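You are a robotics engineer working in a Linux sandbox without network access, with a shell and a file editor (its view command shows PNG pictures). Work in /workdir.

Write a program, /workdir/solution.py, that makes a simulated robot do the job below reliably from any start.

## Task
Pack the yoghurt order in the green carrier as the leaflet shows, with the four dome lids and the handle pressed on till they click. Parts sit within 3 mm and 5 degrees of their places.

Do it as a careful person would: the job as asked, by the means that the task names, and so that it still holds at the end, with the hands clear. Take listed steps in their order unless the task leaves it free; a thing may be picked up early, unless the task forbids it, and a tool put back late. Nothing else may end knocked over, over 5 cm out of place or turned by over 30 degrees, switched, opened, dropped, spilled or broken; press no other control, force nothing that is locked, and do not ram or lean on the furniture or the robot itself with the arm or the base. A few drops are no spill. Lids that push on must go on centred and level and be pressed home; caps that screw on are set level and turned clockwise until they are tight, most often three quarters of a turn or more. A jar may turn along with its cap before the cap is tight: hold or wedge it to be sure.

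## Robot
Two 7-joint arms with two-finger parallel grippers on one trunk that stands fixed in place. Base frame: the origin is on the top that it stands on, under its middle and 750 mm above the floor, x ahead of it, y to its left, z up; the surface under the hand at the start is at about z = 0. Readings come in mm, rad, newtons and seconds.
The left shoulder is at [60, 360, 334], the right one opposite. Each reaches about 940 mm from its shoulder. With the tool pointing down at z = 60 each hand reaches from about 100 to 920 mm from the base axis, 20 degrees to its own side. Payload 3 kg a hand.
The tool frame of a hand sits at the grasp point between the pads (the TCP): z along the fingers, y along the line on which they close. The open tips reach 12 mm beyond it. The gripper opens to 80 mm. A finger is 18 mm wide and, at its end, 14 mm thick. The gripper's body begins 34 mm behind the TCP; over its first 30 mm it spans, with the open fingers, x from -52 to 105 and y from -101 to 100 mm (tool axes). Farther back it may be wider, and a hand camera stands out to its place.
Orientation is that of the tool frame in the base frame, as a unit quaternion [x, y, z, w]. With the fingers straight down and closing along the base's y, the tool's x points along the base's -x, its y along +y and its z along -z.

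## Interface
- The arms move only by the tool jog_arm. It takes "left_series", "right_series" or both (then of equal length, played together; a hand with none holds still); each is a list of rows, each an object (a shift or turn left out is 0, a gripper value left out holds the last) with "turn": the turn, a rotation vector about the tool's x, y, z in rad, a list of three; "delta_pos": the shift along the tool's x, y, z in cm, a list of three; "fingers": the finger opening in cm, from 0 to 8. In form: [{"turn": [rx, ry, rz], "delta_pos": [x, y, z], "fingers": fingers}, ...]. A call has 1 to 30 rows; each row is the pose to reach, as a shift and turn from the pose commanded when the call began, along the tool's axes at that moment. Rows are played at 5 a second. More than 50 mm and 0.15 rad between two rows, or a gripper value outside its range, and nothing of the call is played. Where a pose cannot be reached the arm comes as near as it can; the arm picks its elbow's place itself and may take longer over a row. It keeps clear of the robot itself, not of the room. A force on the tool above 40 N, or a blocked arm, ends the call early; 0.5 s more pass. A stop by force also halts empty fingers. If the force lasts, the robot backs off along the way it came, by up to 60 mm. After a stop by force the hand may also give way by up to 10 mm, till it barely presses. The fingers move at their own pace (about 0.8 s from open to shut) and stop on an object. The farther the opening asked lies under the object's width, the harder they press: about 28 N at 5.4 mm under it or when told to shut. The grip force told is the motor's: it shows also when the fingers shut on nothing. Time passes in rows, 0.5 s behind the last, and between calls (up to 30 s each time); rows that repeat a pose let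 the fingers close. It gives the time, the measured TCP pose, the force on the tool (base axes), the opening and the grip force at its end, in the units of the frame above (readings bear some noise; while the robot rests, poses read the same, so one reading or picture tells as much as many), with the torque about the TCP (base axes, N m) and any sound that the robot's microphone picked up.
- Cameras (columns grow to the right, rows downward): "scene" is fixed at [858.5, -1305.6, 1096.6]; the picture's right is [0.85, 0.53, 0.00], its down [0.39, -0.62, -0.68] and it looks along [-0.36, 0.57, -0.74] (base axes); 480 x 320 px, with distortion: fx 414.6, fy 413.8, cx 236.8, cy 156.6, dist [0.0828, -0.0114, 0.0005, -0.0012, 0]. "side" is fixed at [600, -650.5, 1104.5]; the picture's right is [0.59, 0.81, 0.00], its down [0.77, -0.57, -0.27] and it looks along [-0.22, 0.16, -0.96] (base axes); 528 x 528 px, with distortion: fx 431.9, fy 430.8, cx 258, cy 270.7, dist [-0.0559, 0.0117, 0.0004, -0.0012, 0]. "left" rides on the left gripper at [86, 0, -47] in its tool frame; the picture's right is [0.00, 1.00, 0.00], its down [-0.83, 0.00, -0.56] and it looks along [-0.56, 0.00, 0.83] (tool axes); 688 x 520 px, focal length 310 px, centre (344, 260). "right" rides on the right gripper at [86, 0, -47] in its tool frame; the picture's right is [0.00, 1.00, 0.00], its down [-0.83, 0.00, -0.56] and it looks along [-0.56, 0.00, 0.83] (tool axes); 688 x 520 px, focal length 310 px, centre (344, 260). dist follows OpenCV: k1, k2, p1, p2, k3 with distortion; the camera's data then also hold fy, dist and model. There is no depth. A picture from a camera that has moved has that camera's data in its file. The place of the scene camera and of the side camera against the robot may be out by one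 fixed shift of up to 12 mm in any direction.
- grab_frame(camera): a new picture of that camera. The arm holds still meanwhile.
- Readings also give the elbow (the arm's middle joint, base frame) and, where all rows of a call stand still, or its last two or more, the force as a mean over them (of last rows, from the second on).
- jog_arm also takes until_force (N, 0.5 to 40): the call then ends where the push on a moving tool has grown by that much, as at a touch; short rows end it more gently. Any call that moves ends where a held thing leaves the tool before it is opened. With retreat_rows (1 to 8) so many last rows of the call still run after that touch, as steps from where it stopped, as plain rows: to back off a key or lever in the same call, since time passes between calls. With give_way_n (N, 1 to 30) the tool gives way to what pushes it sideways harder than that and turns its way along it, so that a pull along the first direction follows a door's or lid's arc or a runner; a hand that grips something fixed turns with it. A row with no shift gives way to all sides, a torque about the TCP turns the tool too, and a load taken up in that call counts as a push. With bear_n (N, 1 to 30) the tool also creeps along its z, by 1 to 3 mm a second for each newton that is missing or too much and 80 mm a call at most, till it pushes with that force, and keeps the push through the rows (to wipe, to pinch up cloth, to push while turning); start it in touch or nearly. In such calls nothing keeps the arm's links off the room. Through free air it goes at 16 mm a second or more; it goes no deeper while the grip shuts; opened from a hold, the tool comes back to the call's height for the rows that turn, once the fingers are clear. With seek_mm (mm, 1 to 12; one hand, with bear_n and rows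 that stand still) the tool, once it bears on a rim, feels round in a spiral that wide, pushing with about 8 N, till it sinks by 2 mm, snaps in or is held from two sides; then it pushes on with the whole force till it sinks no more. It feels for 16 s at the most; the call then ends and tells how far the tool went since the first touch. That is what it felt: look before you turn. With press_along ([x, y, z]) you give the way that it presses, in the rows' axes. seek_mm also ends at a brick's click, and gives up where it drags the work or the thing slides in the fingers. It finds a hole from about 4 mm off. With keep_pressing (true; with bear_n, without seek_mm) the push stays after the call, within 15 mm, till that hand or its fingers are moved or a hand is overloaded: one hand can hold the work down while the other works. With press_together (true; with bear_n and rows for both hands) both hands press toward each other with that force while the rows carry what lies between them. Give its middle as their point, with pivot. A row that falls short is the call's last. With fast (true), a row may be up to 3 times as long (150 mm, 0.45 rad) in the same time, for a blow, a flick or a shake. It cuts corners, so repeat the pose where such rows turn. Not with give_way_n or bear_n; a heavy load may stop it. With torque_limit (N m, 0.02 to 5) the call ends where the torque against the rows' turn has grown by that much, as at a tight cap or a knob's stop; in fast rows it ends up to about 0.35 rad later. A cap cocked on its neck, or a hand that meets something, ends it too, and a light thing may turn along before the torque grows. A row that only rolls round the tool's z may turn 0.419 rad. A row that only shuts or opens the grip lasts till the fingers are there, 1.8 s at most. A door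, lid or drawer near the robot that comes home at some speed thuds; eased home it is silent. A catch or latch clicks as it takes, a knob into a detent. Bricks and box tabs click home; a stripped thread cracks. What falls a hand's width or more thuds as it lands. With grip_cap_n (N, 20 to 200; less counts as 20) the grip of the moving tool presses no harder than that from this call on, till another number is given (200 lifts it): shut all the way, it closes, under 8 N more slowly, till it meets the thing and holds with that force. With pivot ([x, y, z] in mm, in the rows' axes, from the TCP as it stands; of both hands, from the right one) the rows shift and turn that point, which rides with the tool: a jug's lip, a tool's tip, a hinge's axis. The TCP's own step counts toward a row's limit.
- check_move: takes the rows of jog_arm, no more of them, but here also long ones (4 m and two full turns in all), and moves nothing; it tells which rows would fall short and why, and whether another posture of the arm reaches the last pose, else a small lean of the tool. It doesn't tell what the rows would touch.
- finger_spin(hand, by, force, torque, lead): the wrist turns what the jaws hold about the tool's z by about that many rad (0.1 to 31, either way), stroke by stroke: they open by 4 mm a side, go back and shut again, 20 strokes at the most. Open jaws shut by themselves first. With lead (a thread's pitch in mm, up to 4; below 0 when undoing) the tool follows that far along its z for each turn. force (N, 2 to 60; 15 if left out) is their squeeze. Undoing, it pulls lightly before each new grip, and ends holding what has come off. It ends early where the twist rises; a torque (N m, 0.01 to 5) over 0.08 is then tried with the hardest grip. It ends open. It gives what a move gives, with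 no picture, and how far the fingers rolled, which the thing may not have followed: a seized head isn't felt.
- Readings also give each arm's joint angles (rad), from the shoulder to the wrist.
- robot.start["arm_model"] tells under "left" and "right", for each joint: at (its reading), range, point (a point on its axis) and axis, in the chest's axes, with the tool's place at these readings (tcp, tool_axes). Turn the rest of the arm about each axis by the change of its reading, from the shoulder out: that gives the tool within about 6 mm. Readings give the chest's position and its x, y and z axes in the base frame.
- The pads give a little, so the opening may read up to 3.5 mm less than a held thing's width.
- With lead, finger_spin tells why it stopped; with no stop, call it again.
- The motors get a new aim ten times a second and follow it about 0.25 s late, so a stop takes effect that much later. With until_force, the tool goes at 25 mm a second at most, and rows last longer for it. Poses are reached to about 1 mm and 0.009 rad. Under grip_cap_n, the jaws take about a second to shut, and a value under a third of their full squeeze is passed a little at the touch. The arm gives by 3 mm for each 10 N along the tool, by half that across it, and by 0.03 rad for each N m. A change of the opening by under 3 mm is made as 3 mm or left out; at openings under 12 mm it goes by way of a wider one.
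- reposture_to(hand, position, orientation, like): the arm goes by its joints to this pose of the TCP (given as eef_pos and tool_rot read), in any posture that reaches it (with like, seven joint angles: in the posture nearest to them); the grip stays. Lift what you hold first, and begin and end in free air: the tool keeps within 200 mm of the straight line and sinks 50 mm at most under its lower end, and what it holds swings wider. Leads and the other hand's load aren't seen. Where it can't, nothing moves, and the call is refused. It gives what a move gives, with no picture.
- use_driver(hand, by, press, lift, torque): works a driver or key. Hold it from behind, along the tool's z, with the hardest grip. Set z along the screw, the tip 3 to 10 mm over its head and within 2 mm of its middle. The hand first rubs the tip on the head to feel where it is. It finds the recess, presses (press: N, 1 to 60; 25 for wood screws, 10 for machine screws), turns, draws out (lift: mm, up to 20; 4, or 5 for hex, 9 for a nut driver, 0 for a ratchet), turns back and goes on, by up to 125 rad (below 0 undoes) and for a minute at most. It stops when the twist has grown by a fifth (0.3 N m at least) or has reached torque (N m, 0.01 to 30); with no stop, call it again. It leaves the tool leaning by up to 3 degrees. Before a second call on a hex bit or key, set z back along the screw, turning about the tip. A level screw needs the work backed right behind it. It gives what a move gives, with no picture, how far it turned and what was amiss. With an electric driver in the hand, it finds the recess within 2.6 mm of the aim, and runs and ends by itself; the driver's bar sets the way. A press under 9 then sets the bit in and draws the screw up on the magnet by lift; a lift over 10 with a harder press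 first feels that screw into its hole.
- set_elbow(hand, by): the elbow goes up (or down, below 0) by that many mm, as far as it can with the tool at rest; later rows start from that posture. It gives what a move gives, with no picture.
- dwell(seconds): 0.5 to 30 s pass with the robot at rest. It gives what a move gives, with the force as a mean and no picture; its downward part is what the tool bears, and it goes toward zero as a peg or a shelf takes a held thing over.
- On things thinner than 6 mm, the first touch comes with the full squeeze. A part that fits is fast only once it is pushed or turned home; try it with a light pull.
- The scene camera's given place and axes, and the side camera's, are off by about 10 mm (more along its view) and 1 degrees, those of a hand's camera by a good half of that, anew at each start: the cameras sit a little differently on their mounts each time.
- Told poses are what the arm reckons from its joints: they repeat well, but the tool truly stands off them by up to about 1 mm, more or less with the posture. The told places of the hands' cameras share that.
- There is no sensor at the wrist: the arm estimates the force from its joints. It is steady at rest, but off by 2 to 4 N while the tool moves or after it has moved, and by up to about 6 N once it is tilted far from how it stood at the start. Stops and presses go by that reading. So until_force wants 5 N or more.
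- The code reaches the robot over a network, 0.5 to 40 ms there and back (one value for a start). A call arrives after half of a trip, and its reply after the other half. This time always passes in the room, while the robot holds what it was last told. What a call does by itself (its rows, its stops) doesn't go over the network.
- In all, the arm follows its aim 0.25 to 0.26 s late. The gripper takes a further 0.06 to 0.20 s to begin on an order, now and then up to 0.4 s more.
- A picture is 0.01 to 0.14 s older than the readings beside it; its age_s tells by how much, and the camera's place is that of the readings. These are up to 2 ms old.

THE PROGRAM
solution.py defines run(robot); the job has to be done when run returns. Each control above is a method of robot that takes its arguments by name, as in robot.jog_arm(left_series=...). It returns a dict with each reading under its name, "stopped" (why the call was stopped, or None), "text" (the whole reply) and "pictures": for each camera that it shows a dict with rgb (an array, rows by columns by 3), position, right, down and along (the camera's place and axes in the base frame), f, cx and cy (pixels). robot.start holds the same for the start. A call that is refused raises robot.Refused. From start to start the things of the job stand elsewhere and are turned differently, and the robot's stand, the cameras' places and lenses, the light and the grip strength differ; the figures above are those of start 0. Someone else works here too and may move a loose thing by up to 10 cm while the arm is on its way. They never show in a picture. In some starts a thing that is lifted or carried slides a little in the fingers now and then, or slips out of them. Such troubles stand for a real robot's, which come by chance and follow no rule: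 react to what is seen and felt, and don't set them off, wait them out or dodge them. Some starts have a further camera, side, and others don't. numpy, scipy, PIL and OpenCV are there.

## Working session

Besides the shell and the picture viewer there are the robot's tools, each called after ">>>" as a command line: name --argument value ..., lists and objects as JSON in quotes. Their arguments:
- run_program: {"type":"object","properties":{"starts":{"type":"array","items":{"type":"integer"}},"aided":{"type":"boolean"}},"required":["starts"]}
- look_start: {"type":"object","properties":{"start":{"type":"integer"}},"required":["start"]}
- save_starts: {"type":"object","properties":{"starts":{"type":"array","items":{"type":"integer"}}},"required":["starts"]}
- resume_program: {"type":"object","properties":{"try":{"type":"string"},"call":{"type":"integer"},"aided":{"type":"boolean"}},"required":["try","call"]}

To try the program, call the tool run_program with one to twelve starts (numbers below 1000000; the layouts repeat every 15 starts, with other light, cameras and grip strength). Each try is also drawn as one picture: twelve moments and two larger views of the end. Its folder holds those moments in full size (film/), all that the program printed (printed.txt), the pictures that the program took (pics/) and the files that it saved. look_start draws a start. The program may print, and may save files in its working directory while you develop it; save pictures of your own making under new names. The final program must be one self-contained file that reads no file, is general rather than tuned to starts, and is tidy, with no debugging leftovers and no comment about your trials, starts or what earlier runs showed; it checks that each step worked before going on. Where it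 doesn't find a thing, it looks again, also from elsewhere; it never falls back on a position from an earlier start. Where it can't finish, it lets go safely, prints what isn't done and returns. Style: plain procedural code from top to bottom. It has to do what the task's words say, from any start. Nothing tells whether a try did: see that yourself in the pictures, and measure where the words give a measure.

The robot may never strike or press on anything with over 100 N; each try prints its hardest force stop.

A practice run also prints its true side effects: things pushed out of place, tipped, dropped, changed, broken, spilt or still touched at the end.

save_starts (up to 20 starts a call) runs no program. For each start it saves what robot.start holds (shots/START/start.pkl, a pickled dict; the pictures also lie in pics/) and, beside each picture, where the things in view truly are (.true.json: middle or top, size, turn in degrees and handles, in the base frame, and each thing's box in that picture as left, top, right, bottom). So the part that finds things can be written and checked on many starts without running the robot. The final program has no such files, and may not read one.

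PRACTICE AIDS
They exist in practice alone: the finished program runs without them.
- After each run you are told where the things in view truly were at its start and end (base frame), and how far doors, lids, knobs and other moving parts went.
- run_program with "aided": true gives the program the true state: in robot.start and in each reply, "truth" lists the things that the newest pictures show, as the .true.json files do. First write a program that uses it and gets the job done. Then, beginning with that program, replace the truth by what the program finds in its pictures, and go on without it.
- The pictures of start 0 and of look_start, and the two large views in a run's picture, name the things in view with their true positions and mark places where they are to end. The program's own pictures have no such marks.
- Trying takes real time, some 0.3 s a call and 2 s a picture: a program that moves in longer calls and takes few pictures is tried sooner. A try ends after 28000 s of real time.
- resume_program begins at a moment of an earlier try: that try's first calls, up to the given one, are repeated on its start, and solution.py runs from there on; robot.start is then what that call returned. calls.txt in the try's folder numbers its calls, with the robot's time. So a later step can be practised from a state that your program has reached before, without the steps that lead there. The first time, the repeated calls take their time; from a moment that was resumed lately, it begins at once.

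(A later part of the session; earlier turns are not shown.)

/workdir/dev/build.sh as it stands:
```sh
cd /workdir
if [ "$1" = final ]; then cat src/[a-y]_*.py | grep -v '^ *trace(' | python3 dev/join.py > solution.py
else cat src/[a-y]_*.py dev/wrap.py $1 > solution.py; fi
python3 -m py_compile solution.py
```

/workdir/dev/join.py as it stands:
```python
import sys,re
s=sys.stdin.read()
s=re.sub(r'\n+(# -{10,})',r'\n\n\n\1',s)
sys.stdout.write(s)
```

```bash
cd /workdir; sh dev/build.sh; rm -rf /tmp/src018; cp -r src /tmp/src018; grep -c DROP_P solution.py; wc -l solution.py
```

```text
0
1859 solution.py
```

>>> run_program --starts '[63,67,102,150,122,109,193,181,131,111,132,118]' --aided true

```text
start 63: the program ran to its end; ended at 666 s after 438 calls; force stops 0; side effects: none; picture: runs/023_start63/film.png
truly, at the start (base frame, mm): pot carrier middle [316.0, -489.0, 25.0], turned 176.0 degrees; yoghurt pot middle [230.0, -647.0, 38.0], turned 90.0 degrees; granola tub middle [508.0, -351.0, 19.0], turned 178.0 degrees; birch spoon middle [269.0, -232.0, 62.0], turned 90.0 degrees; yoghurt pot middle [196.0, -741.0, 38.0], turned 30.0 degrees; berry tub middle [345.0, -253.0, 19.0], turned 37.0 degrees; birch spoon middle [269.0, -182.0, 62.0], turned 90.0 degrees; yoghurt pot middle [309.0, -631.0, 38.0], turned -80.0 degrees; granola tub middle [332.0, 0.0, 16.0], turned 1.0 degrees; birch spoon middle [268.0, -132.0, 62.0], turned 90.0 degrees; yoghurt pot middle [359.0, -758.0, 38.0], turned -9.0 degrees; berry tub middle [523.0, -120.0, 17.0], turned 34.0 degrees; birch spoon middle [268.0, -82.0, 62.0], turned 90.0 degrees; honey portion middle [341.0, -93.0, 31.0], turned -74.0 degrees; honey portion middle [467.0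, 22.0, 17.0], turned -178.0 degrees; dome lid middle [525.0, -534.0, 18.0], turned -67.0 degrees
truly, at the end (base frame, mm): pot carrier middle [315.0, -490.0, 25.0], turned 176.0 degrees; yoghurt pot middle [363.0, -449.0, 42.0], turned 131.0 degrees; granola tub middle [355.0, -539.0, 75.0], turned 136.0 degrees; birch spoon middle [412.0, -552.0, 64.0], turned -4.0 degrees; yoghurt pot middle [356.0, -539.0, 42.0], turned 62.0 degrees; berry tub middle [267.0, -533.0, 75.0], turned -21.0 degrees; birch spoon middle [419.0, -442.0, 64.0], turned -4.0 degrees; yoghurt pot middle [267.0, -532.0, 42.0], turned -77.0 degrees; granola tub middle [274.0, -442.0, 75.0], turned -62.0 degrees; birch spoon middle [210.0, -538.0, 64.0], turned -4.0 degrees; yoghurt pot middle [274.0, -442.0, 42.0], turned 12.0 degrees; berry tub middle [363.0, -449.0, 75.0], turned -28.0 degrees; birch spoon middle [217.0, -429.0, 64.0], turned -4.0 degrees; honey portion middle [214.0, -483.0, 43.0], turned 152.0 degrees; honey portion middle [416.0, -498.0, 43.0], turned -114.0 degrees; dome lid middle [356.0, -539.0, 80.0], turned -73.0 degrees
The order is packed.
t 666 real 1065 views 139 elbow -140

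start 67: the program ran to its end; ended at 651 s after 418 calls; force stops 0; side effects: none; picture: runs/023_start67/film.png
truly, at the start (base frame, mm): pot carrier middle [360.0, -453.0, 25.0], turned 92.0 degrees; yoghurt pot middle [231.0, -620.0, 38.0], turned -75.0 degrees; granola tub middle [421.0, -36.0, 19.0], turned 67.0 degrees; birch spoon middle [303.0, -240.0, 62.0], turned 92.0 degrees; yoghurt pot middle [317.0, -795.0, 38.0], turned -98.0 degrees; berry tub middle [524.0, -281.0, 19.0], turned -55.0 degrees; birch spoon middle [302.0, -190.0, 62.0], turned 92.0 degrees; yoghurt pot middle [359.0, -684.0, 38.0], turned -5.0 degrees; granola tub middle [454.0, -129.0, 19.0], turned 89.0 degrees; birch spoon middle [300.0, -140.0, 62.0], turned 92.0 degrees; yoghurt pot middle [509.0, -527.0, 38.0], turned -12.0 degrees; berry tub middle [498.0, -413.0, 19.0], turned -103.0 degrees; birch spoon middle [299.0, -90.0, 62.0], turned 92.0 degrees; honey portion middle [585.0, -122.0, 17.0], turned 93.0 degrees; honey portion middle [512.0, -41.0, 31.0], turned -162.0 degrees; dome lid middle [527.0, -634.0, 20.0], turned -167.0 degrees
truly, at the end (base frame, mm): pot carrier middle [360.0, -453.0, 25.0], turned 92.0 degrees; yoghurt pot middle [407.0, -496.0, 42.0], turned -41.0 degrees; granola tub middle [317.0, -499.0, 75.0], turned -13.0 degrees; birch spoon middle [302.0, -354.0, 64.0], turned 92.0 degrees; yoghurt pot middle [318.0, -499.0, 42.0], turned -70.0 degrees; berry tub middle [314.0, -410.0, 75.0], turned -61.0 degrees; birch spoon middle [420.0, -553.0, 64.0], turned 92.0 degrees; yoghurt pot middle [404.0, -406.0, 42.0], turned 43.0 degrees; granola tub middle [404.0, -406.0, 75.0], turned 75.0 degrees; birch spoon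 middle [413.0, -351.0, 64.0], turned 92.0 degrees; yoghurt pot middle [314.0, -410.0, 42.0], turned -1.0 degrees; berry tub middle [407.0, -497.0, 75.0], turned -115.0 degrees; birch spoon middle [309.0, -556.0, 64.0], turned -88.0 degrees; honey portion middle [363.0, -553.0, 43.0], turned -96.0 degrees; honey portion middle [358.0, -352.0, 43.0], turned -101.0 degrees; dome lid middle [404.0, -406.0, 80.0], turned -156.0 degrees
The order is packed.
t 651 real 1052 views 131 elbow -81

start 102: the program ran to its end; ended at 627 s after 423 calls; force stops 0; side effects: none; picture: runs/023_start102/film.png
truly, at the start (base frame, mm): pot carrier middle [370.0, -509.0, 25.0], turned 90.0 degrees; yoghurt pot middle [123.0, -515.0, 30.0], turned 93.0 degrees; granola tub middle [550.0, -509.0, 19.0], turned -92.0 degrees; birch spoon middle [319.0, -294.0, 62.0], turned 90.0 degrees; yoghurt pot middle [247.0, -689.0, 38.0], turned 107.0 degrees; berry tub middle [539.0, -326.0, 19.0], turned 138.0 degrees; birch spoon middle [319.0, -244.0, 62.0], turned 90.0 degrees; yoghurt pot middle [414.0, -696.0, 38.0], turned 105.0 degrees; granola tub middle [433.0, -294.0, 19.0], turned 62.0 degrees; birch spoon middle [319.0, -194.0, 62.0], turned 90.0 degrees; yoghurt pot middle [416.0, -799.0, 38.0], turned -36.0 degrees; berry tub middle [563.0, -210.0, 19.0], turned 123.0 degrees; birch spoon middle [319.0, -144.0, 62.0], turned 90.0 degrees; honey portion middle [541.0, -34.0, 17.0], turned 0.0 degrees; honey portion middle [390.0, -109.0, 31.0], turned -25.0 degrees; dome lid middle [513.0, -650.0, 20.0], turned -139.0 degrees
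truly, at the end (base frame, mm): pot carrier middle [371.0, -507.0, 25.0], turned 90.0 degrees; yoghurt pot middle [415.0, -551.0, 42.0], turned 75.0 degrees; granola tub middle [415.0, -461.0, 75.0], turned -87.0 degrees; birch spoon middle [425.0, -406.0, 64.0], turned 90.0 degrees; yoghurt pot middle [415.0, -461.0, 42.0], turned 135.0 degrees; berry tub middle [415.0, -551.0, 75.0], turned 68.0 degrees; birch spoon middle [426.0, -608.0, 64.0], turned 90.0 degrees; yoghurt pot middle [326.0, -552.0, 42.0], turned 109.0 degrees; granola tub middle [326.0, -552.0, 75.0], turned 4.0 degrees; birch spoon middle [316.0, -608.0, 64.0], turned 90.0 degrees; yoghurt pot middle [326.0, -462.0, 42.0], turned -52.0 degrees; berry tub middle [325.0, -462.0, 75.0], turned 84.0 degrees; birch spoon middle [315.0, -407.0, 64.0], turned 90.0 degrees; honey portion middle [370.0, -608.0, 43.0], turned 22.0 degrees; honey portion middle [370.0, -407.0, 43.0], turned 24.0 degrees; dome lid middle [326.0, -462.0, 80.0], turned -133.0 degrees
The order is packed.
t 627 real 977 views 131 elbow 11

start 150: the program ran to its end; ended at 653 s after 426 calls; force stops 0; side effects: none; picture: runs/023_start150/film.png
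truly, at the start (base frame, mm): pot carrier middle [363.0, -453.0, 25.0], turned 180.0 degrees; yoghurt pot middle [239.0, -776.0, 38.0], turned -170.0 degrees; granola tub middle [582.0, -78.0, 16.0], turned 133.0 degrees; birch spoon middle [320.0, -285.0, 62.0], turned 90.0 degrees; yoghurt pot middle [251.0, -619.0, 38.0], turned -94.0 degrees; berry tub middle [549.0, -423.0, 19.0], turned 169.0 degrees; birch spoon middle [320.0, -235.0, 62.0], turned 90.0 degrees; yoghurt pot middle [361.0, -673.0, 38.0], turned 96.0 degrees; granola tub middle [421.0, -271.0, 19.0], turned -105.0 degrees; birch spoon middle [320.0, -185.0, 62.0], turned 90.0 degrees; yoghurt pot middle [404.0, -824.0, 38.0], turned -175.0 degrees; berry tub middle [528.0, -175.0, 19.0], turned -81.0 degrees; birch spoon middle [320.0, -135.0, 62.0], turned 90.0 degrees; honey portion middle [454.0, -119.0, 31.0], turned -180.0 degrees; honey portion middle [524.0, -351.0, 31.0], turned -13.0 degrees; dome lid middle [570.0, -689.0, 19.0], turned 67.0 degrees
truly, at the end (base frame, mm): pot carrier middle [365.0, -454.0, 25.0], turned 180.0 degrees; yoghurt pot middle [411.0, -409.0, 42.0], turned -130.0 degrees; granola tub middle [410.0, -498.0, 75.0], turned 92.0 degrees; birch spoon middle [264.0, -508.0, 64.0], turned 1.0 degrees; yoghurt pot middle [410.0, -498.0, 42.0], turned -62.0 degrees; berry tub middle [321.0, -498.0, 75.0], turned 160.0 degrees; birch spoon middle [466.0, -508.0, 64.0], turned 0.0 degrees; yoghurt pot middle [320.0, -499.0, 42.0], turned 114.0 degrees; granola tub middle [320.0, -409.0, 75.0], turned -112.0 degrees; birch spoon middle [466.0, -400.0, 64.0], turned 0.0 degrees; yoghurt pot middle [320.0, -409.0, 42.0], turned -163.0 degrees; berry tub middle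 [410.0, -408.0, 75.0], turned -109.0 degrees; birch spoon middle [264.0, -399.0, 64.0], turned 0.0 degrees; honey portion middle [466.0, -454.0, 43.0], turned 147.0 degrees; honey portion middle [264.0, -454.0, 43.0], turned -19.0 degrees; dome lid middle [410.0, -498.0, 80.0], turned 78.0 degrees
The order is packed.
t 653 real 1046 views 135 elbow -58

start 122: the program ran to its end; ended at 730 s after 452 calls; force stops 0; side effects: none; picture: runs/023_start122/film.png
truly, at the start (base frame, mm): pot carrier middle [363.0, -426.0, 25.0], turned 160.0 degrees; yoghurt pot middle [145.0, -615.0, 25.0], turned -79.0 degrees; granola tub middle [343.0, -197.0, 19.0], turned 76.0 degrees; birch spoon middle [266.0, -212.0, 62.0], turned 93.0 degrees; yoghurt pot middle [241.0, -811.0, 38.0], turned -28.0 degrees; berry tub middle [504.0, -236.0, 19.0], turned 112.0 degrees; birch spoon middle [263.0, -162.0, 62.0], turned 93.0 degrees; yoghurt pot middle [356.0, -637.0, 38.0], turned 111.0 degrees; granola tub middle [517.0, -28.0, 16.0], turned 166.0 degrees; birch spoon middle [261.0, -112.0, 62.0], turned 93.0 degrees; yoghurt pot middle [363.0, -735.0, 38.0], turned 173.0 degrees; berry tub middle [355.0, -94.0, 19.0], turned -119.0 degrees; birch spoon middle [258.0, -62.0, 62.0], turned 93.0 degrees; honey portion middle [351.0, -1.0, 31.0], turned -79.0 degrees; honey portion middle [429.0, -199.0, 31.0], turned 39.0 degrees; dome lid middle [472.0, -617.0, 20.0], turned 93.0 degrees
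truly, at the end (base frame, mm): pot carrier middle [364.0, -427.0, 25.0], turned 160.0 degrees; yoghurt pot middle [421.0, -401.0, 42.0], turned -14.0 degrees; granola tub middle [392.0, -485.0, 75.0], turned 77.0 degrees; birch spoon middle [289.0, -339.0, 64.0], turned 159.0 degrees; yoghurt pot middle [391.0, -485.0, 42.0], turned 12.0 degrees; berry tub middle [305.0, -453.0, 75.0], turned 81.0 degrees; birch spoon middle [439.0, -514.0, 64.0], turned -20.0 degrees; yoghurt pot middle [337.0, -369.0, 42.0], turned 141.0 degrees; granola tub middle [337.0, -370.0, 75.0], turned 136.0 degrees; birch spoon middle [478.0, -411.0, 64.0], turned -21.0 degrees; yoghurt pot middle [305.0, -453.0, 42.0], turned 172.0 degrees; berry tub middle [422.0, -401.0, 75.0], turned -142.0 degrees; birch spoon middle [250.0, -443.0, 64.0], turned -20.0 degrees; honey portion middle [459.0, -462.0, 43.0], turned -163.0 degrees; honey portion middle [269.0, -392.0, 43.0], turned 4.0 degrees; dome lid middle [391.0, -485.0, 80.0], turned 97.0 degrees
The order is packed.
t 730 real 1125 views 142 elbow -15

start 109: the program ran to its end; ended at 756 s after 471 calls; force stops 0; side effects: none; picture: runs/023_start109/film.png
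truly, at the start (base frame, mm): pot carrier middle [323.0, -461.0, 25.0], turned 90.0 degrees; yoghurt pot middle [127.0, -837.0, 25.0], turned -81.0 degrees; granola tub middle [482.0, -520.0, 19.0], turned -93.0 degrees; birch spoon middle [275.0, -246.0, 62.0], turned 90.0 degrees; yoghurt pot middle [273.0, -910.0, 35.0], turned -176.0 degrees; berry tub middle [480.0, -376.0, 19.0], turned 123.0 degrees; birch spoon middle [275.0, -196.0, 62.0], turned 90.0 degrees; yoghurt pot middle [361.0, -652.0, 38.0], turned 87.0 degrees; granola tub middle [468.0, -52.0, 19.0], turned -143.0 degrees; birch spoon middle [275.0, -146.0, 62.0], turned 90.0 degrees; yoghurt pot middle [354.0, -740.0, 38.0], turned -62.0 degrees; berry tub middle [475.0, -245.0, 19.0], turned -21.0 degrees; birch spoon middle [276.0, -96.0, 62.0], turned 90.0 degrees; honey portion middle [350.0, -54.0, 31.0], turned 110.0 degrees; honey portion middle [384.0, -288.0, 31.0], turned 113.0 degrees; dome lid middle [524.0, -667.0, 18.0], turned 70.0 degrees
truly, at the end (base frame, mm): pot carrier middle [323.0, -461.0, 25.0], turned 89.0 degrees; yoghurt pot middle [368.0, -506.0, 42.0], turned -22.0 degrees; granola tub middle [278.0, -507.0, 75.0], turned -88.0 degrees; birch spoon middle [376.0, -563.0, 64.0], turned 89.0 degrees; yoghurt pot middle [280.0, -416.0, 42.0], turned 170.0 degrees; berry tub middle [280.0, -416.0, 75.0], turned 113.0 degrees; birch spoon middle [380.0, -362.0, 64.0], turned 89.0 degrees; yoghurt pot middle [370.0, -417.0, 42.0], turned 118.0 degrees; granola tub middle [370.0, -417.0, 75.0], turned 171.0 degrees; birch spoon middle [267.0, -562.0, 64.0], turned 89.0 degrees; yoghurt pot middle [278.0, -506.0, 42.0], turned -46.0 degrees; berry tub middle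 [369.0, -506.0, 75.0], turned -54.0 degrees; birch spoon middle [270.0, -360.0, 64.0], turned 90.0 degrees; honey portion middle [325.0, -360.0, 43.0], turned 64.0 degrees; honey portion middle [323.0, -562.0, 43.0], turned -25.0 degrees; dome lid middle [280.0, -416.0, 80.0], turned 97.0 degrees
The order is packed.
t 756 real 1169 views 150 elbow -21

start 193: the program ran to its end; ended at 700 s after 448 calls; force stops 0; side effects: none; picture: runs/023_start193/film.png
truly, at the start (base frame, mm): pot carrier middle [318.0, -455.0, 25.0], turned 90.0 degrees; yoghurt pot middle [193.0, -735.0, 38.0], turned 68.0 degrees; granola tub middle [367.0, -255.0, 19.0], turned 90.0 degrees; birch spoon middle [267.0, -241.0, 62.0], turned 90.0 degrees; yoghurt pot middle [277.0, -852.0, 38.0], turned -96.0 degrees; berry tub middle [505.0, -326.0, 19.0], turned -86.0 degrees; birch spoon middle [267.0, -191.0, 62.0], turned 90.0 degrees; yoghurt pot middle [323.0, -655.0, 38.0], turned 90.0 degrees; granola tub middle [392.0, -6.0, 16.0], turned 41.0 degrees; birch spoon middle [267.0, -141.0, 62.0], turned 90.0 degrees; yoghurt pot middle [342.0, -744.0, 38.0], turned -150.0 degrees; berry tub middle [495.0, -46.0, 19.0], turned -51.0 degrees; birch spoon middle [267.0, -91.0, 62.0], turned 90.0 degrees; honey portion middle [461.0, -242.0, 31.0], turned 18.0 degrees; honey portion middle [312.0, 17.0, 17.0], turned -177.0 degrees; dome lid middle [469.0, -464.0, 20.0], turned -121.0 degrees
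truly, at the end (base frame, mm): pot carrier middle [319.0, -458.0, 25.0], turned 90.0 degrees; yoghurt pot middle [364.0, -413.0, 42.0], turned 118.0 degrees; granola tub middle [274.0, -501.0, 75.0], turned 6.0 degrees; birch spoon middle [373.0, -559.0, 64.0], turned 90.0 degrees; yoghurt pot middle [273.0, -412.0, 42.0], turned -80.0 degrees; berry tub middle [363.0, -502.0, 75.0], turned -115.0 degrees; birch spoon middle [263.0, -356.0, 64.0], turned 90.0 degrees; yoghurt pot middle [364.0, -503.0, 42.0], turned 114.0 degrees; granola tub middle [364.0, -414.0, 75.0], turned 5.0 degrees; birch spoon middle [375.0, -357.0, 64.0], turned 89.0 degrees; yoghurt pot middle [274.0, -502.0, 42.0], turned -136.0 degrees; berry tub middle [273.0, -413.0, 75.0], turned -102.0 degrees; birch spoon middle [264.0, -559.0, 64.0], turned -90.0 degrees; honey portion middle [319.0, -356.0, 43.0], turned -3.0 degrees; honey portion middle [318.0, -559.0, 43.0], turned -128.0 degrees; dome lid middle [273.0, -412.0, 80.0], turned -148.0 degrees
The order is packed.
t 700 real 1119 views 141 elbow -29

start 181: the program ran to its end; ended at 665 s after 429 calls; force stops 0; side effects: none; picture: runs/023_start181/film.png
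truly, at the start (base frame, mm): pot carrier middle [361.0, -510.0, 25.0], turned 94.0 degrees; yoghurt pot middle [132.0, -495.0, 30.0], turned -123.0 degrees; granola tub middle [537.0, -374.0, 19.0], turned -107.0 degrees; birch spoon middle [296.0, -299.0, 62.0], turned 94.0 degrees; yoghurt pot middle [243.0, -794.0, 38.0], turned 176.0 degrees; berry tub middle [378.0, -301.0, 19.0], turned -59.0 degrees; birch spoon middle [292.0, -249.0, 62.0], turned 94.0 degrees; yoghurt pot middle [380.0, -709.0, 38.0], turned 94.0 degrees; granola tub middle [373.0, -57.0, 16.0], turned -172.0 degrees; birch spoon middle [289.0, -199.0, 62.0], turned 94.0 degrees; yoghurt pot middle [386.0, -804.0, 38.0], turned 94.0 degrees; berry tub middle [367.0, -134.0, 19.0], turned -80.0 degrees; birch spoon middle [285.0, -149.0, 62.0], turned 94.0 degrees; honey portion middle [403.0, -213.0, 31.0], turned 135.0 degrees; honey portion middle [499.0, -96.0, 31.0], turned 88.0 degrees; dome lid middle [566.0, -503.0, 18.0], turned 105.0 degrees
truly, at the end (base frame, mm): pot carrier middle [362.0, -510.0, 25.0], turned 94.0 degrees; yoghurt pot middle [410.0, -551.0, 42.0], turned -133.0 degrees; granola tub middle [320.0, -558.0, 75.0], turned -132.0 degrees; birch spoon middle [408.0, -405.0, 64.0], turned 95.0 degrees; yoghurt pot middle [404.0, -462.0, 42.0], turned -161.0 degrees; berry tub middle [410.0, -552.0, 75.0], turned -112.0 degrees; birch spoon middle [424.0, -607.0, 64.0], turned 95.0 degrees; yoghurt pot middle [320.0, -558.0, 42.0], turned 96.0 degrees; granola tub middle [404.0, -462.0, 75.0], turned -171.0 degrees; birch spoon middle [314.0, -615.0, 64.0], turned 94.0 degrees; yoghurt pot middle [313.0, -468.0, 42.0], turned 108.0 degrees; berry tub middle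 [312.0, -468.0, 75.0], turned -140.0 degrees; birch spoon middle [299.0, -412.0, 64.0], turned 94.0 degrees; honey portion middle [355.0, -409.0, 43.0], turned 107.0 degrees; honey portion middle [369.0, -611.0, 43.0], turned -31.0 degrees; dome lid middle [410.0, -551.0, 80.0], turned 73.0 degrees
The order is packed.
t 665 real 1072 views 136 elbow -21

start 131: the program ran to its end; ended at 672 s after 440 calls; force stops 0; side effects: none; picture: runs/023_start131/film.png
truly, at the start (base frame, mm): pot carrier middle [362.0, -483.0, 25.0], turned 90.0 degrees; yoghurt pot middle [219.0, -460.0, 38.0], turned 24.0 degrees; granola tub middle [413.0, -283.0, 19.0], turned 90.0 degrees; birch spoon middle [314.0, -267.0, 62.0], turned 90.0 degrees; yoghurt pot middle [248.0, -743.0, 38.0], turned -138.0 degrees; berry tub middle [516.0, -351.0, 19.0], turned -35.0 degrees; birch spoon middle [314.0, -217.0, 62.0], turned 90.0 degrees; yoghurt pot middle [363.0, -668.0, 38.0], turned -170.0 degrees; granola tub middle [425.0, -185.0, 19.0], turned 43.0 degrees; birch spoon middle [314.0, -167.0, 62.0], turned 90.0 degrees; yoghurt pot middle [570.0, -723.0, 35.0], turned -27.0 degrees; berry tub middle [506.0, -192.0, 19.0], turned 90.0 degrees; birch spoon middle [315.0, -117.0, 62.0], turned 90.0 degrees; honey portion middle [388.0, -89.0, 31.0], turned -143.0 degrees; honey portion middle [534.0, -127.0, 31.0], turned 68.0 degrees; dome lid middle [546.0, -521.0, 20.0], turned -9.0 degrees
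truly, at the end (base frame, mm): pot carrier middle [362.0, -484.0, 25.0], turned 89.0 degrees; yoghurt pot middle [407.0, -530.0, 42.0], turned 9.0 degrees; granola tub middle [407.0, -440.0, 75.0], turned 44.0 degrees; birch spoon middle [306.0, -584.0, 64.0], turned 90.0 degrees; yoghurt pot middle [317.0, -528.0, 42.0], turned -108.0 degrees; berry tub middle [316.0, -438.0, 75.0], turned -47.0 degrees; birch spoon middle [308.0, -382.0, 64.0], turned 89.0 degrees; yoghurt pot middle [407.0, -440.0, 42.0], turned -117.0 degrees; granola tub middle [318.0, -529.0, 75.0], turned -2.0 degrees; birch spoon middle [415.0, -586.0, 64.0], turned 89.0 degrees; yoghurt pot middle [317.0, -438.0, 42.0], turned -73.0 degrees; berry tub middle [406.0, -530.0, 75.0], turned 63.0 degrees; birch spoon middle [418.0, -383.0, 64.0], turned 89.0 degrees; honey portion middle [363.0, -383.0, 43.0], turned -83.0 degrees; honey portion middle [361.0, -585.0, 43.0], turned -51.0 degrees; dome lid middle [407.0, -440.0, 80.0], turned -16.0 degrees
The order is packed.
t 672 real 1079 views 141 elbow -75

start 111: the program ran to its end; ended at 647 s after 441 calls; force stops 0; side effects: none; picture: runs/023_start111/film.png
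truly, at the start (base frame, mm): pot carrier middle [447.0, -455.0, 25.0], turned -4.0 degrees; yoghurt pot middle [273.0, -812.0, 38.0], turned -109.0 degrees; granola tub middle [564.0, -216.0, 16.0], turned -106.0 degrees; birch spoon middle [308.0, -288.0, 62.0], turned 91.0 degrees; yoghurt pot middle [255.0, -529.0, 38.0], turned -88.0 degrees; berry tub middle [564.0, -308.0, 16.0], turned 120.0 degrees; birch spoon middle [307.0, -238.0, 62.0], turned 91.0 degrees; yoghurt pot middle [373.0, -610.0, 38.0], turned -135.0 degrees; granola tub middle [385.0, -210.0, 19.0], turned -126.0 degrees; birch spoon middle [307.0, -188.0, 62.0], turned 91.0 degrees; yoghurt pot middle [377.0, -714.0, 38.0], turned -48.0 degrees; berry tub middle [552.0, -53.0, 16.0], turned -72.0 degrees; birch spoon middle [307.0, -138.0, 62.0], turned 91.0 degrees; honey portion middle [374.0, -78.0, 31.0], turned -172.0 degrees; honey portion middle [467.0, -143.0, 31.0], turned 94.0 degrees; dome lid middle [487.0, -638.0, 20.0], turned 99.0 degrees
truly, at the end (base frame, mm): pot carrier middle [447.0, -456.0, 25.0], turned -4.0 degrees; yoghurt pot middle [495.0, -414.0, 42.0], turned -50.0 degrees; granola tub middle [405.0, -409.0, 75.0], turned -135.0 degrees; birch spoon middle [343.0, -503.0, 64.0], turned -4.0 degrees; yoghurt pot middle [489.0, -503.0, 42.0], turned -68.0 degrees; berry tub middle [399.0, -499.0, 75.0], turned 68.0 degrees; birch spoon middle [551.0, -407.0, 64.0], turned -4.0 degrees; yoghurt pot middle [399.0, -498.0, 42.0], turned -122.0 degrees; granola tub middle [490.0, -504.0, 75.0], turned -174.0 degrees; birch spoon middle [545.0, -517.0, 64.0], turned -3.0 degrees; yoghurt pot middle [405.0, -409.0, 42.0], turned -56.0 degrees; berry tub middle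 [494.0, -414.0, 75.0], turned -118.0 degrees; birch spoon middle [350.0, -395.0, 64.0], turned -3.0 degrees; honey portion middle [548.0, -463.0, 43.0], turned 173.0 degrees; honey portion middle [347.0, -449.0, 43.0], turned 68.0 degrees; dome lid middle [495.0, -414.0, 80.0], turned 128.0 degrees
The order is packed.
t 647 real 975 views 143 elbow 3

start 132: the program ran to its end; ended at 731 s after 482 calls; force stops 2, the hardest at 40 N; side effects: none; picture: runs/023_start132/film.png
truly, at the start (base frame, mm): pot carrier middle [370.0, -509.0, 25.0], turned 90.0 degrees; yoghurt pot middle [123.0, -515.0, 30.0], turned 93.0 degrees; granola tub middle [550.0, -509.0, 19.0], turned -92.0 degrees; birch spoon middle [319.0, -294.0, 62.0], turned 90.0 degrees; yoghurt pot middle [247.0, -689.0, 38.0], turned 107.0 degrees; berry tub middle [539.0, -326.0, 19.0], turned 138.0 degrees; birch spoon middle [319.0, -244.0, 62.0], turned 90.0 degrees; yoghurt pot middle [414.0, -696.0, 38.0], turned 105.0 degrees; granola tub middle [433.0, -294.0, 19.0], turned 62.0 degrees; birch spoon middle [319.0, -194.0, 62.0], turned 90.0 degrees; yoghurt pot middle [416.0, -799.0, 38.0], turned -36.0 degrees; berry tub middle [563.0, -210.0, 19.0], turned 123.0 degrees; birch spoon middle [319.0, -144.0, 62.0], turned 90.0 degrees; honey portion middle [541.0, -34.0, 17.0], turned 0.0 degrees; honey portion middle [390.0, -109.0, 31.0], turned -25.0 degrees; dome lid middle [513.0, -650.0, 20.0], turned -139.0 degrees
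truly, at the end (base frame, mm): pot carrier middle [370.0, -510.0, 25.0], turned 90.0 degrees; yoghurt pot middle [415.0, -555.0, 42.0], turned 74.0 degrees; granola tub middle [415.0, -465.0, 75.0], turned -138.0 degrees; birch spoon middle [315.0, -409.0, 64.0], turned 90.0 degrees; yoghurt pot middle [415.0, -465.0, 42.0], turned 147.0 degrees; berry tub middle [324.0, -466.0, 75.0], turned 122.0 degrees; birch spoon middle [425.0, -611.0, 64.0], turned 90.0 degrees; yoghurt pot middle [325.0, -555.0, 42.0], turned 116.0 degrees; granola tub middle [324.0, -555.0, 75.0], turned 29.0 degrees; birch spoon middle [424.0, -410.0, 64.0], turned 90.0 degrees; yoghurt pot middle [324.0, -466.0, 42.0], turned -27.0 degrees; berry tub middle [414.0, -556.0, 75.0], turned 68.0 degrees; birch spoon middle [315.0, -612.0, 64.0], turned -90.0 degrees; honey portion middle [370.0, -610.0, 43.0], turned 22.0 degrees; honey portion middle [370.0, -409.0, 43.0], turned -82.0 degrees; dome lid middle [324.0, -466.0, 80.0], turned -125.0 degrees
The order is packed.
t 731 real 1120 views 150 elbow -14

start 118: the program ran to its end; ended at 666 s after 431 calls; force stops 0; side effects: none; picture: runs/023_start118/film.png
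truly, at the start (base frame, mm): pot carrier middle [318.0, -455.0, 25.0], turned 90.0 degrees; yoghurt pot middle [193.0, -735.0, 38.0], turned 68.0 degrees; granola tub middle [367.0, -255.0, 19.0], turned 90.0 degrees; birch spoon middle [267.0, -241.0, 62.0], turned 90.0 degrees; yoghurt pot middle [277.0, -852.0, 38.0], turned -96.0 degrees; berry tub middle [505.0, -326.0, 19.0], turned -86.0 degrees; birch spoon middle [267.0, -191.0, 62.0], turned 90.0 degrees; yoghurt pot middle [323.0, -655.0, 38.0], turned 90.0 degrees; granola tub middle [392.0, -6.0, 16.0], turned 41.0 degrees; birch spoon middle [267.0, -141.0, 62.0], turned 90.0 degrees; yoghurt pot middle [342.0, -744.0, 38.0], turned -150.0 degrees; berry tub middle [495.0, -46.0, 19.0], turned -51.0 degrees; birch spoon middle [267.0, -91.0, 62.0], turned 90.0 degrees; honey portion middle [461.0, -242.0, 31.0], turned 18.0 degrees; honey portion middle [312.0, 17.0, 17.0], turned -177.0 degrees; dome lid middle [469.0, -464.0, 20.0], turned -121.0 degrees
truly, at the end (base frame, mm): pot carrier middle [319.0, -454.0, 25.0], turned 90.0 degrees; yoghurt pot middle [365.0, -410.0, 42.0], turned 123.0 degrees; granola tub middle [274.0, -498.0, 75.0], turned 21.0 degrees; birch spoon middle [373.0, -555.0, 64.0], turned 90.0 degrees; yoghurt pot middle [363.0, -499.0, 42.0], turned -57.0 degrees; berry tub middle [275.0, -408.0, 75.0], turned -95.0 degrees; birch spoon middle [374.0, -354.0, 64.0], turned 89.0 degrees; yoghurt pot middle [274.0, -498.0, 42.0], turned 102.0 degrees; granola tub middle [365.0, -409.0, 75.0], turned 25.0 degrees; birch spoon middle [264.0, -352.0, 64.0], turned 90.0 degrees; yoghurt pot middle [275.0, -408.0, 42.0], turned -142.0 degrees; berry tub middle [362.0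, -499.0, 75.0], turned -108.0 degrees; birch spoon middle [262.0, -555.0, 64.0], turned 90.0 degrees; honey portion middle [320.0, -352.0, 43.0], turned 74.0 degrees; honey portion middle [318.0, -554.0, 43.0], turned -131.0 degrees; dome lid middle [275.0, -408.0, 80.0], turned -151.0 degrees
The order is packed.
t 666 real 1097 views 135 elbow -33
```

```bash
cd /workdir; ls runs | tail -20; python3 dev/dg.py 023 2>&1 | cut -c1-190 | head -120
```

```text
017_start60
017_start61
017_start62
017_start63
017_start64
017_start65
017_start66
017_start67
023_start102
023_start109
023_start111
023_start118
023_start122
023_start131
023_start132
023_start150
023_start181
023_start193
023_start63
023_start67
== 023_start102
  c197 v67 berry: held 0.27 0.27 57 [-0.3 -0.1 0.1] [0.1 -0.2 0. ] 49.60 19.30 err [-0.2 -1.9 -0.8] tilt 2
  c202 v68 berry: confirm 0.50 97 [2.6 0.1 0.5] 0.36 err [0.6 1.5 0.7] tilt 0
  c250 v81 lid: held 0.15 0.29 118 [-0.9 0.1 -0.1] [0.3 0.6 0. ] 51.40 19.70
  c416 v129 handle: ! row 10 FORCE None [9.2 0. -12.5]
== 023_start109
  c117 v43 pot: held 0.29 0.69 116 [0.6 0.3 -2. ] [0.2 4.1 0. ] 53.70 18.70 err [0. 0.6 0.2] tilt 4
  c126 v46 pot: PLAN pot (-45, -45) [127.2 -836.2 25.6] 79.65 cost 20.33 lean -85.00 w 54 drop 0 False
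  c136 v49 pot: SLIP pot [358.1 -717.2 99.6] 38.40
  c136 v49 pot: ! stopped (right hand): the held thing left the tool None [54.9 24. 1.5]
  c136 v49 pot: LOST 38.40 0.00 [358.1 -717.2 99.6]
  c149 v54 pot: PLAN pot (-45, -45) [321.7 -736. 33.8] 81.93 cost 3.33 lean -30.00 w 54 drop 0 True
  c187 v66 berry: confirm 0.58 64 [-0.4 -2.7 -0.5] 5.98 err [1.1 -0. -0.2] tilt 0
  c368 v119 spoon: PLAN spoon (101, 55) [276.4 -95.6 62.8] 0.47 cost 10.14 lean 40.00 w 23 drop 16 True
== 023_start111
== 023_start118
  c329 v104 spoon: PLAN spoon (101, 55) [267.2 -140.4 64. ] 0.44 cost 11.47 lean 40.00 w 23 drop 16 True
  c335 v106 spoon: see 0.29 123 [-0. 0.2 0.1] 0.30 err [-0.2 0.8 2.5] tilt 0
  c342 v108 spoon: carrier 0.64 103 [-0.4 0.7 2.7]
== 023_start122
  c114 v42 pot: PLAN pot (-45, -45) [144.4 -614.3 25.8] 80.38 cost 22.86 lean -85.00 w 54 drop 0 False
  c127 v46 pot: ! row 8 FORCE None [0.2 -0.4 -12.5]
  c127 v46 pot: set aside [296.4 -668.4 34.5] 83.82
  c135 v49 pot: PLAN pot (-45, -45) [300. -666.6 37.4] 81.93 cost 5.89 lean 50.00 w 54 drop 0 True
  c140 v50 pot: see 0.59 116 [0.1 0.4 -3.9] 82.30 err [0.1 0.8 0.6] tilt 82
  c309 v99 lid: ! row 11 FORCE None [-0.2 -0.1 -16.5]
  c314 v99 honey: PLAN honey (101, 0) [429.3 -199. 31.4] 0.89 cost 12.92 lean 30.00 w 33 drop 17 True
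  c374 v117 spoon: PLAN spoon (101, -55) [265.9 -211.5 63.4] 0.15 cost 13.23 lean 40.00 w 23 drop 16 True
== 023_start131
  c190 v67 berry: see 0.07 103 [2.7 1.9 1.9] 1.48
  c198 v70 berry: gone berry [505.9 -191.8 18.4] 0.04
  c202 v72 berry: PLAN berry (-45, -45) [448.2 -163. 17.4] 0.16 cost 1.53 lean -0.00 w 50 drop 0 True
  c270 v91 lid: held 0.12 0.29 149 [-0.8 0. -1.2] [0.3 -0.1 0. ] 52.40 15.70 err [0.1 0.1 -0.5] tilt 0
  c311 v102 honey: held 0.21 0.57 113 [-2.1 -0. 3.4] [-0.1 0.9 -0.1] 33.20 17.30 err [-0.2 -0.5 -0.2] tilt 1
== 023_start132
  c52 v21 pot: see 0.07 118 [-0.8 -3.1 -0.3] 2.58
  c61 v24 pot: gone pot [416.6 -799.2 38.9] 0.05
  c65 v26 pot: PLAN pot (45, 45) [387.6 -852.4 38.1] 0.51 cost 2.72 lean 30.00 w 54 drop 0 True
  c122 v44 pot: no plan pot
  c429 v136 handle: ! stopped (right hand): the force on the tool passed its limit at 40 N (the readings are fro None [31.1 18.8 -20.2]
  c430 v136 handle: ! stopped (right hand): the force on the tool passed its limit at 40 N (the readings are fro None [14.6 9.8 -14.9]
  c436 v138 handle: inserted 24.52 [0.4, 0.0, 0.0] 3.60
  c440 v139 handle: inserted 24.65 [1.9, 0.0, -2.8] 3.60
  c444 v140 handle: inserted 25.30 [3.2, 0.8, -1.1] 3.60
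  c448 v141 handle: inserted 24.50 [2.5, 0.7, -0.6] 3.60
  c452 v142 handle: inserted 25.25 [2.5, 0.3, -2.4] 3.60
  c456 v143 handle: inserted 24.02 [0.5, 1.2, -0.3] 3.60
  c460 v144 handle: inserted 25.36 [1.7, 2.5, -2.0] 3.60
  c464 v145 handle: inserted 23.33 [2.0, 2.5, 0.4] 3.60
  c468 v146 handle: inserted 25.42 [2.3, 1.8, -0.8] 3.60
  c472 v147 handle: inserted 23.26 [0.6, 2.3, -2.5] 3.60
== 023_start150
  c285 v92 honey: PLAN honey (-101, 0) [524.7 -350.2 32.6] 0.62 cost 10.60 lean 30.00 w 33 drop 21 True
  c328 v105 spoon: see 0.28 68 [0.3 -0. -0. ] 0.27 err [0.5 -0.4 1.7] tilt 0
  c366 v116 spoon: confirm 0.62 125 [-0.2 1.6 3.1] 2.09 err [-0.4 0.5 3.3] tilt 2
  c384 v122 spoon: confirm 0.67 123 [-0.2 1. 2.4] 1.92 err [-0.6 0.4 2. ] tilt 2
  c416 v132 handle: carrier 0.56 100 [-2.6 -0.5 0.5]
  c418 v133 handle: carrier 0.61 79 [2.6 0.3 -0.3]
== 023_start181
  c321 v103 honey: inserted 19.30 [-1.9, 0.2, -1.7] 33.10
== 023_start193
  c326 v103 honey: inserted 6.19 [2.1, 3.0, -2.4] 33.10
  c330 v104 honey: inserted 6.02 [1.3, 0.6, -3.6] 33.10
  c347 v110 spoon: PLAN spoon (101, 55) [267.7 -190.7 63.5] 0.27 cost 10.95 lean 40.00 w 23 drop 16 True
  c351 v111 spoon: see 0.24 122 [-0.1 -0.4 -0.1] 0.48 err [0.3 -0.8 1.2] tilt 0
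  c353 v112 spoon: see 0.29 123 [-0.1 0.6 0.2] 0.48 err [-0. -0.3 1.5] tilt 0
  c387 v122 spoon: confirm 0.47 84 [-0.9 3.3 0.4] 1.82 err [-3.5 -1.5 -0.4] tilt 2
== 023_start63
  c296 v96 honey: PLAN honey (101, 0) [341. -93.1 32. ] 0.21 cost 15.36 lean 50.00 w 33 drop 21 True
  c331 v106 honey: carrier 0.32 109 [0.6 0.1 -1. ]
  c333 v107 honey: carrier 0.33 92 [0.7 -0.2 0.7]
  c338 v108 spoon: PLAN spoon (101, -55) [268.4 -81.1 63.4] 0.35 cost 12.16 lean 50.00 w 2 drop 8 True
  c341 v109 spoon: see 0.27 68 [0. 0. 0.] 0.50 err [0. 0.4 1.1] tilt 0
  c357 v114 spoon: PLAN spoon (101, 55) [268.2 -131.2 63.5] 0.10 cost 10.23 lean 40.00 w 23 drop 16 True
== 023_start67
  c315 v100 honey: confirm 0.66 108 [2.4 -0.8 -0.3] 2.32 err [0.7 0.7 -0.6] tilt 0
  c353 v112 spoon: confirm 0.41 92 [-1.2 -4.1 0.4] 2.73 err [2.3 -0.5 -0.1] tilt 0
  c411 v129 handle: ! row 10 FORCE None [8. 0.4 -14. ]
```

```bash
cd /workdir; cat dev/lg.sh; grep -n "handle\|c4[2-7][0-9]" runs/023_start132/log.txt | tail -90 | cut -c1-230
```

```text
# lg.sh run start [from to] : log without views
sed -n "${3:-1},${4:-\$}p" /workdir/runs/$(printf %03d $1)_start$2/log.txt | awk '/   view /{v=v" "$NF;next}{if(v!=""){n=split(v,a," ");printf "[v%s%s] ",a[1],(n>1?"-"a[n]:"");v=""};print}' | sed 's/ *stopped in row//; s/(right hand): the force on the tool changed by as much as was asked; the commanded pose now *l*/FORCE/; s/np.float64//g; s/  */ /g; s/\[ /[/g' | cut -c1-${W:-170}
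23:  50.8 c39 cands handle [(0.64, 259, -219, 82, 0, 'rack')]
491: 659.5 c418 PLAN handle (0, 0) [ 258.6 -219.3   81.6] 0.13 cost 6.49 lean 50.00 w 4  drop 0 True
492: 664.0 c421    view 134
493: 664.0 c421 rack 0.87 49 [-0.2  0.2  0.5]
494: 664.0 c421 see 0.70 39 [0.3 0.  0. ] 0.27 
495: 665.7 c423    view 135
496: 665.7 c423 rack 0.88 51 [ 0.3 -0.2  0.1]
497: 665.7 c423 see 0.71 35 [ 0.  0. -0.] 0.24 
498: 670.2 c425 gripped 3.60 22.30
499: 672.0 c426 lifted 2.90 17.10
500: 672.0 c427    view 136
501: 672.0 c427    in hand 
502: 672.0 c427 bring ((1.2), 0, array([ 0.8, -0.5, -1.5,  2.5,  0.2,  1.2,  0.9]))
503: 677.0 c429    ! stopped (right hand): the force on the tool passed its limit at 40 N (the readings are fro None [ 31.1  18.8 -20.2] 
504: 677.0 c429 bring ((2.6), 0, array([ 0.8, -0.5, -1.5,  2.5,  0.2,  1.2,  0.9]))
505: 678.0 c430    ! stopped (right hand): the force on the tool passed its limit at 40 N (the readings are fro None [ 14.6   9.8 -14.9] 
506: 678.0 c430 bring ((3.7), 0, array([ 0.8, -0.5, -1.5,  2.5,  0.2,  1.2,  0.9]))
507: 678.9 c432    view 137
508: 678.9 c432    in hand 
509: 678.9 c432 carrier 0.54 61 [-0.8 -0.2 -0.3]
510: 680.3 c434    view 138
511: 680.3 c434    in hand 
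512: 680.3 c434 carrier 0.57 60 [0.2 0.3 0.1]
513: 682.8 c436    ! stopped in row 5 FORCE None [ 16.2   0.8 -14.2] 
514: 682.8 c436 inserted 24.52 [0.4, 0.0, 0.0] 3.60
515: 683.7 c438    view 139
516: 683.7 c438    in hand 
517: 683.7 c438 carrier 0.54 60 [ 0.2 -0.3 -0. ]
518: 686.2 c440    ! stopped in row 5 FORCE None [ 16.5  -0.1 -14. ] 
519: 686.2 c440 inserted 24.65 [1.9, 0.0, -2.8] 3.60
520: 687.1 c442    view 140
521: 687.1 c442    in hand 
522: 687.1 c442 carrier 0.55 60 [-0.   0.1 -0.1]
523: 689.5 c444    ! stopped in row 5 FORCE None [ 16.9  -0.1 -14.5] 
524: 689.5 c444 inserted 25.30 [3.2, 0.8, -1.1] 3.60
525: 690.5 c446    view 141
526: 690.5 c446    in hand 
527: 690.5 c446 carrier 0.54 63 [-0.2  0.4 -0.1]
528: 693.0 c448    ! stopped in row 6 FORCE None [ 16.8  -0.7 -13.4] 
529: 693.0 c448 inserted 24.50 [2.5, 0.7, -0.6] 3.60
530: 694.0 c450    view 142
531: 694.0 c450    in hand 
532: 694.0 c450 carrier 0.58 59 [-0.1 -0.2  0.1]
533: 696.5 c452    ! stopped in row 5 FORCE None [ 15.8   0.3 -15.6] 
534: 696.5 c452 inserted 25.25 [2.5, 0.3, -2.4] 3.60
535: 697.4 c454    view 143
536: 697.4 c454    in hand 
537: 697.4 c454 carrier 0.52 69 [ 0.2  0.  -0.1]
538: 699.9 c456    ! stopped in row 6 FORCE None [ 17.    0.4 -12.4] 
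539: 699.9 c456 inserted 24.02 [0.5, 1.2, -0.3] 3.60
540: 700.9 c458    view 144
541: 700.9 c458    in hand 
542: 700.9 c458 carrier 0.55 58 [ 0.  -0.   0.1]
543: 703.4 c460    ! stopped in row 5 FORCE None [ 16.2  -0.6 -15.4] 
544: 703.4 c460 inserted 25.36 [1.7, 2.5, -2.0] 3.60
545: 704.4 c462    view 145
546: 704.4 c462    in hand 
547: 704.4 c462 carrier 0.60 68 [ 0.  -0.1  0.1]
548: 707.1 c464    ! stopped in row 6 FORCE None [ 16.2   0.5 -12.3] 
549: 707.1 c464 inserted 23.33 [2.0, 2.5, 0.4] 3.60
550: 708.3 c466    view 146
551: 708.3 c466    in hand 
552: 708.3 c466 carrier 0.52 58 [ 0.1 -0.4  0.1]
553: 710.9 c468    ! stopped in row 5 FORCE None [ 16.1   0.1 -15.6] 
554: 710.9 c468 inserted 25.42 [2.3, 1.8, -0.8] 3.60
555: 712.0 c470    view 147
556: 712.0 c470    in hand 
557: 712.0 c470 carrier 0.57 68 [ 0.1  0.3 -0.1]
558: 714.8 c472    ! stopped in row 6 FORCE None [ 16.6  -0.3 -11.7] 
559: 714.8 c472 inserted 23.26 [0.6, 2.3, -2.5] 3.60
560: 716.0 c474    view 148
561: 716.0 c474    in hand 
562: 716.0 c474 carrier 0.51 57 [-0.1 -0.  -0. ]
563: 720.0 c476 inserted 3.49 [1.2, 0.5, 1.2] 3.60
564: 723.6 c477    ! stopped in row 15 FORCE snap [ 6.  -0.1 -6. ] 
565: 723.6 c477 pressed 22 -5.51 [-0.3, -0.3, -2.7] 3.60
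```

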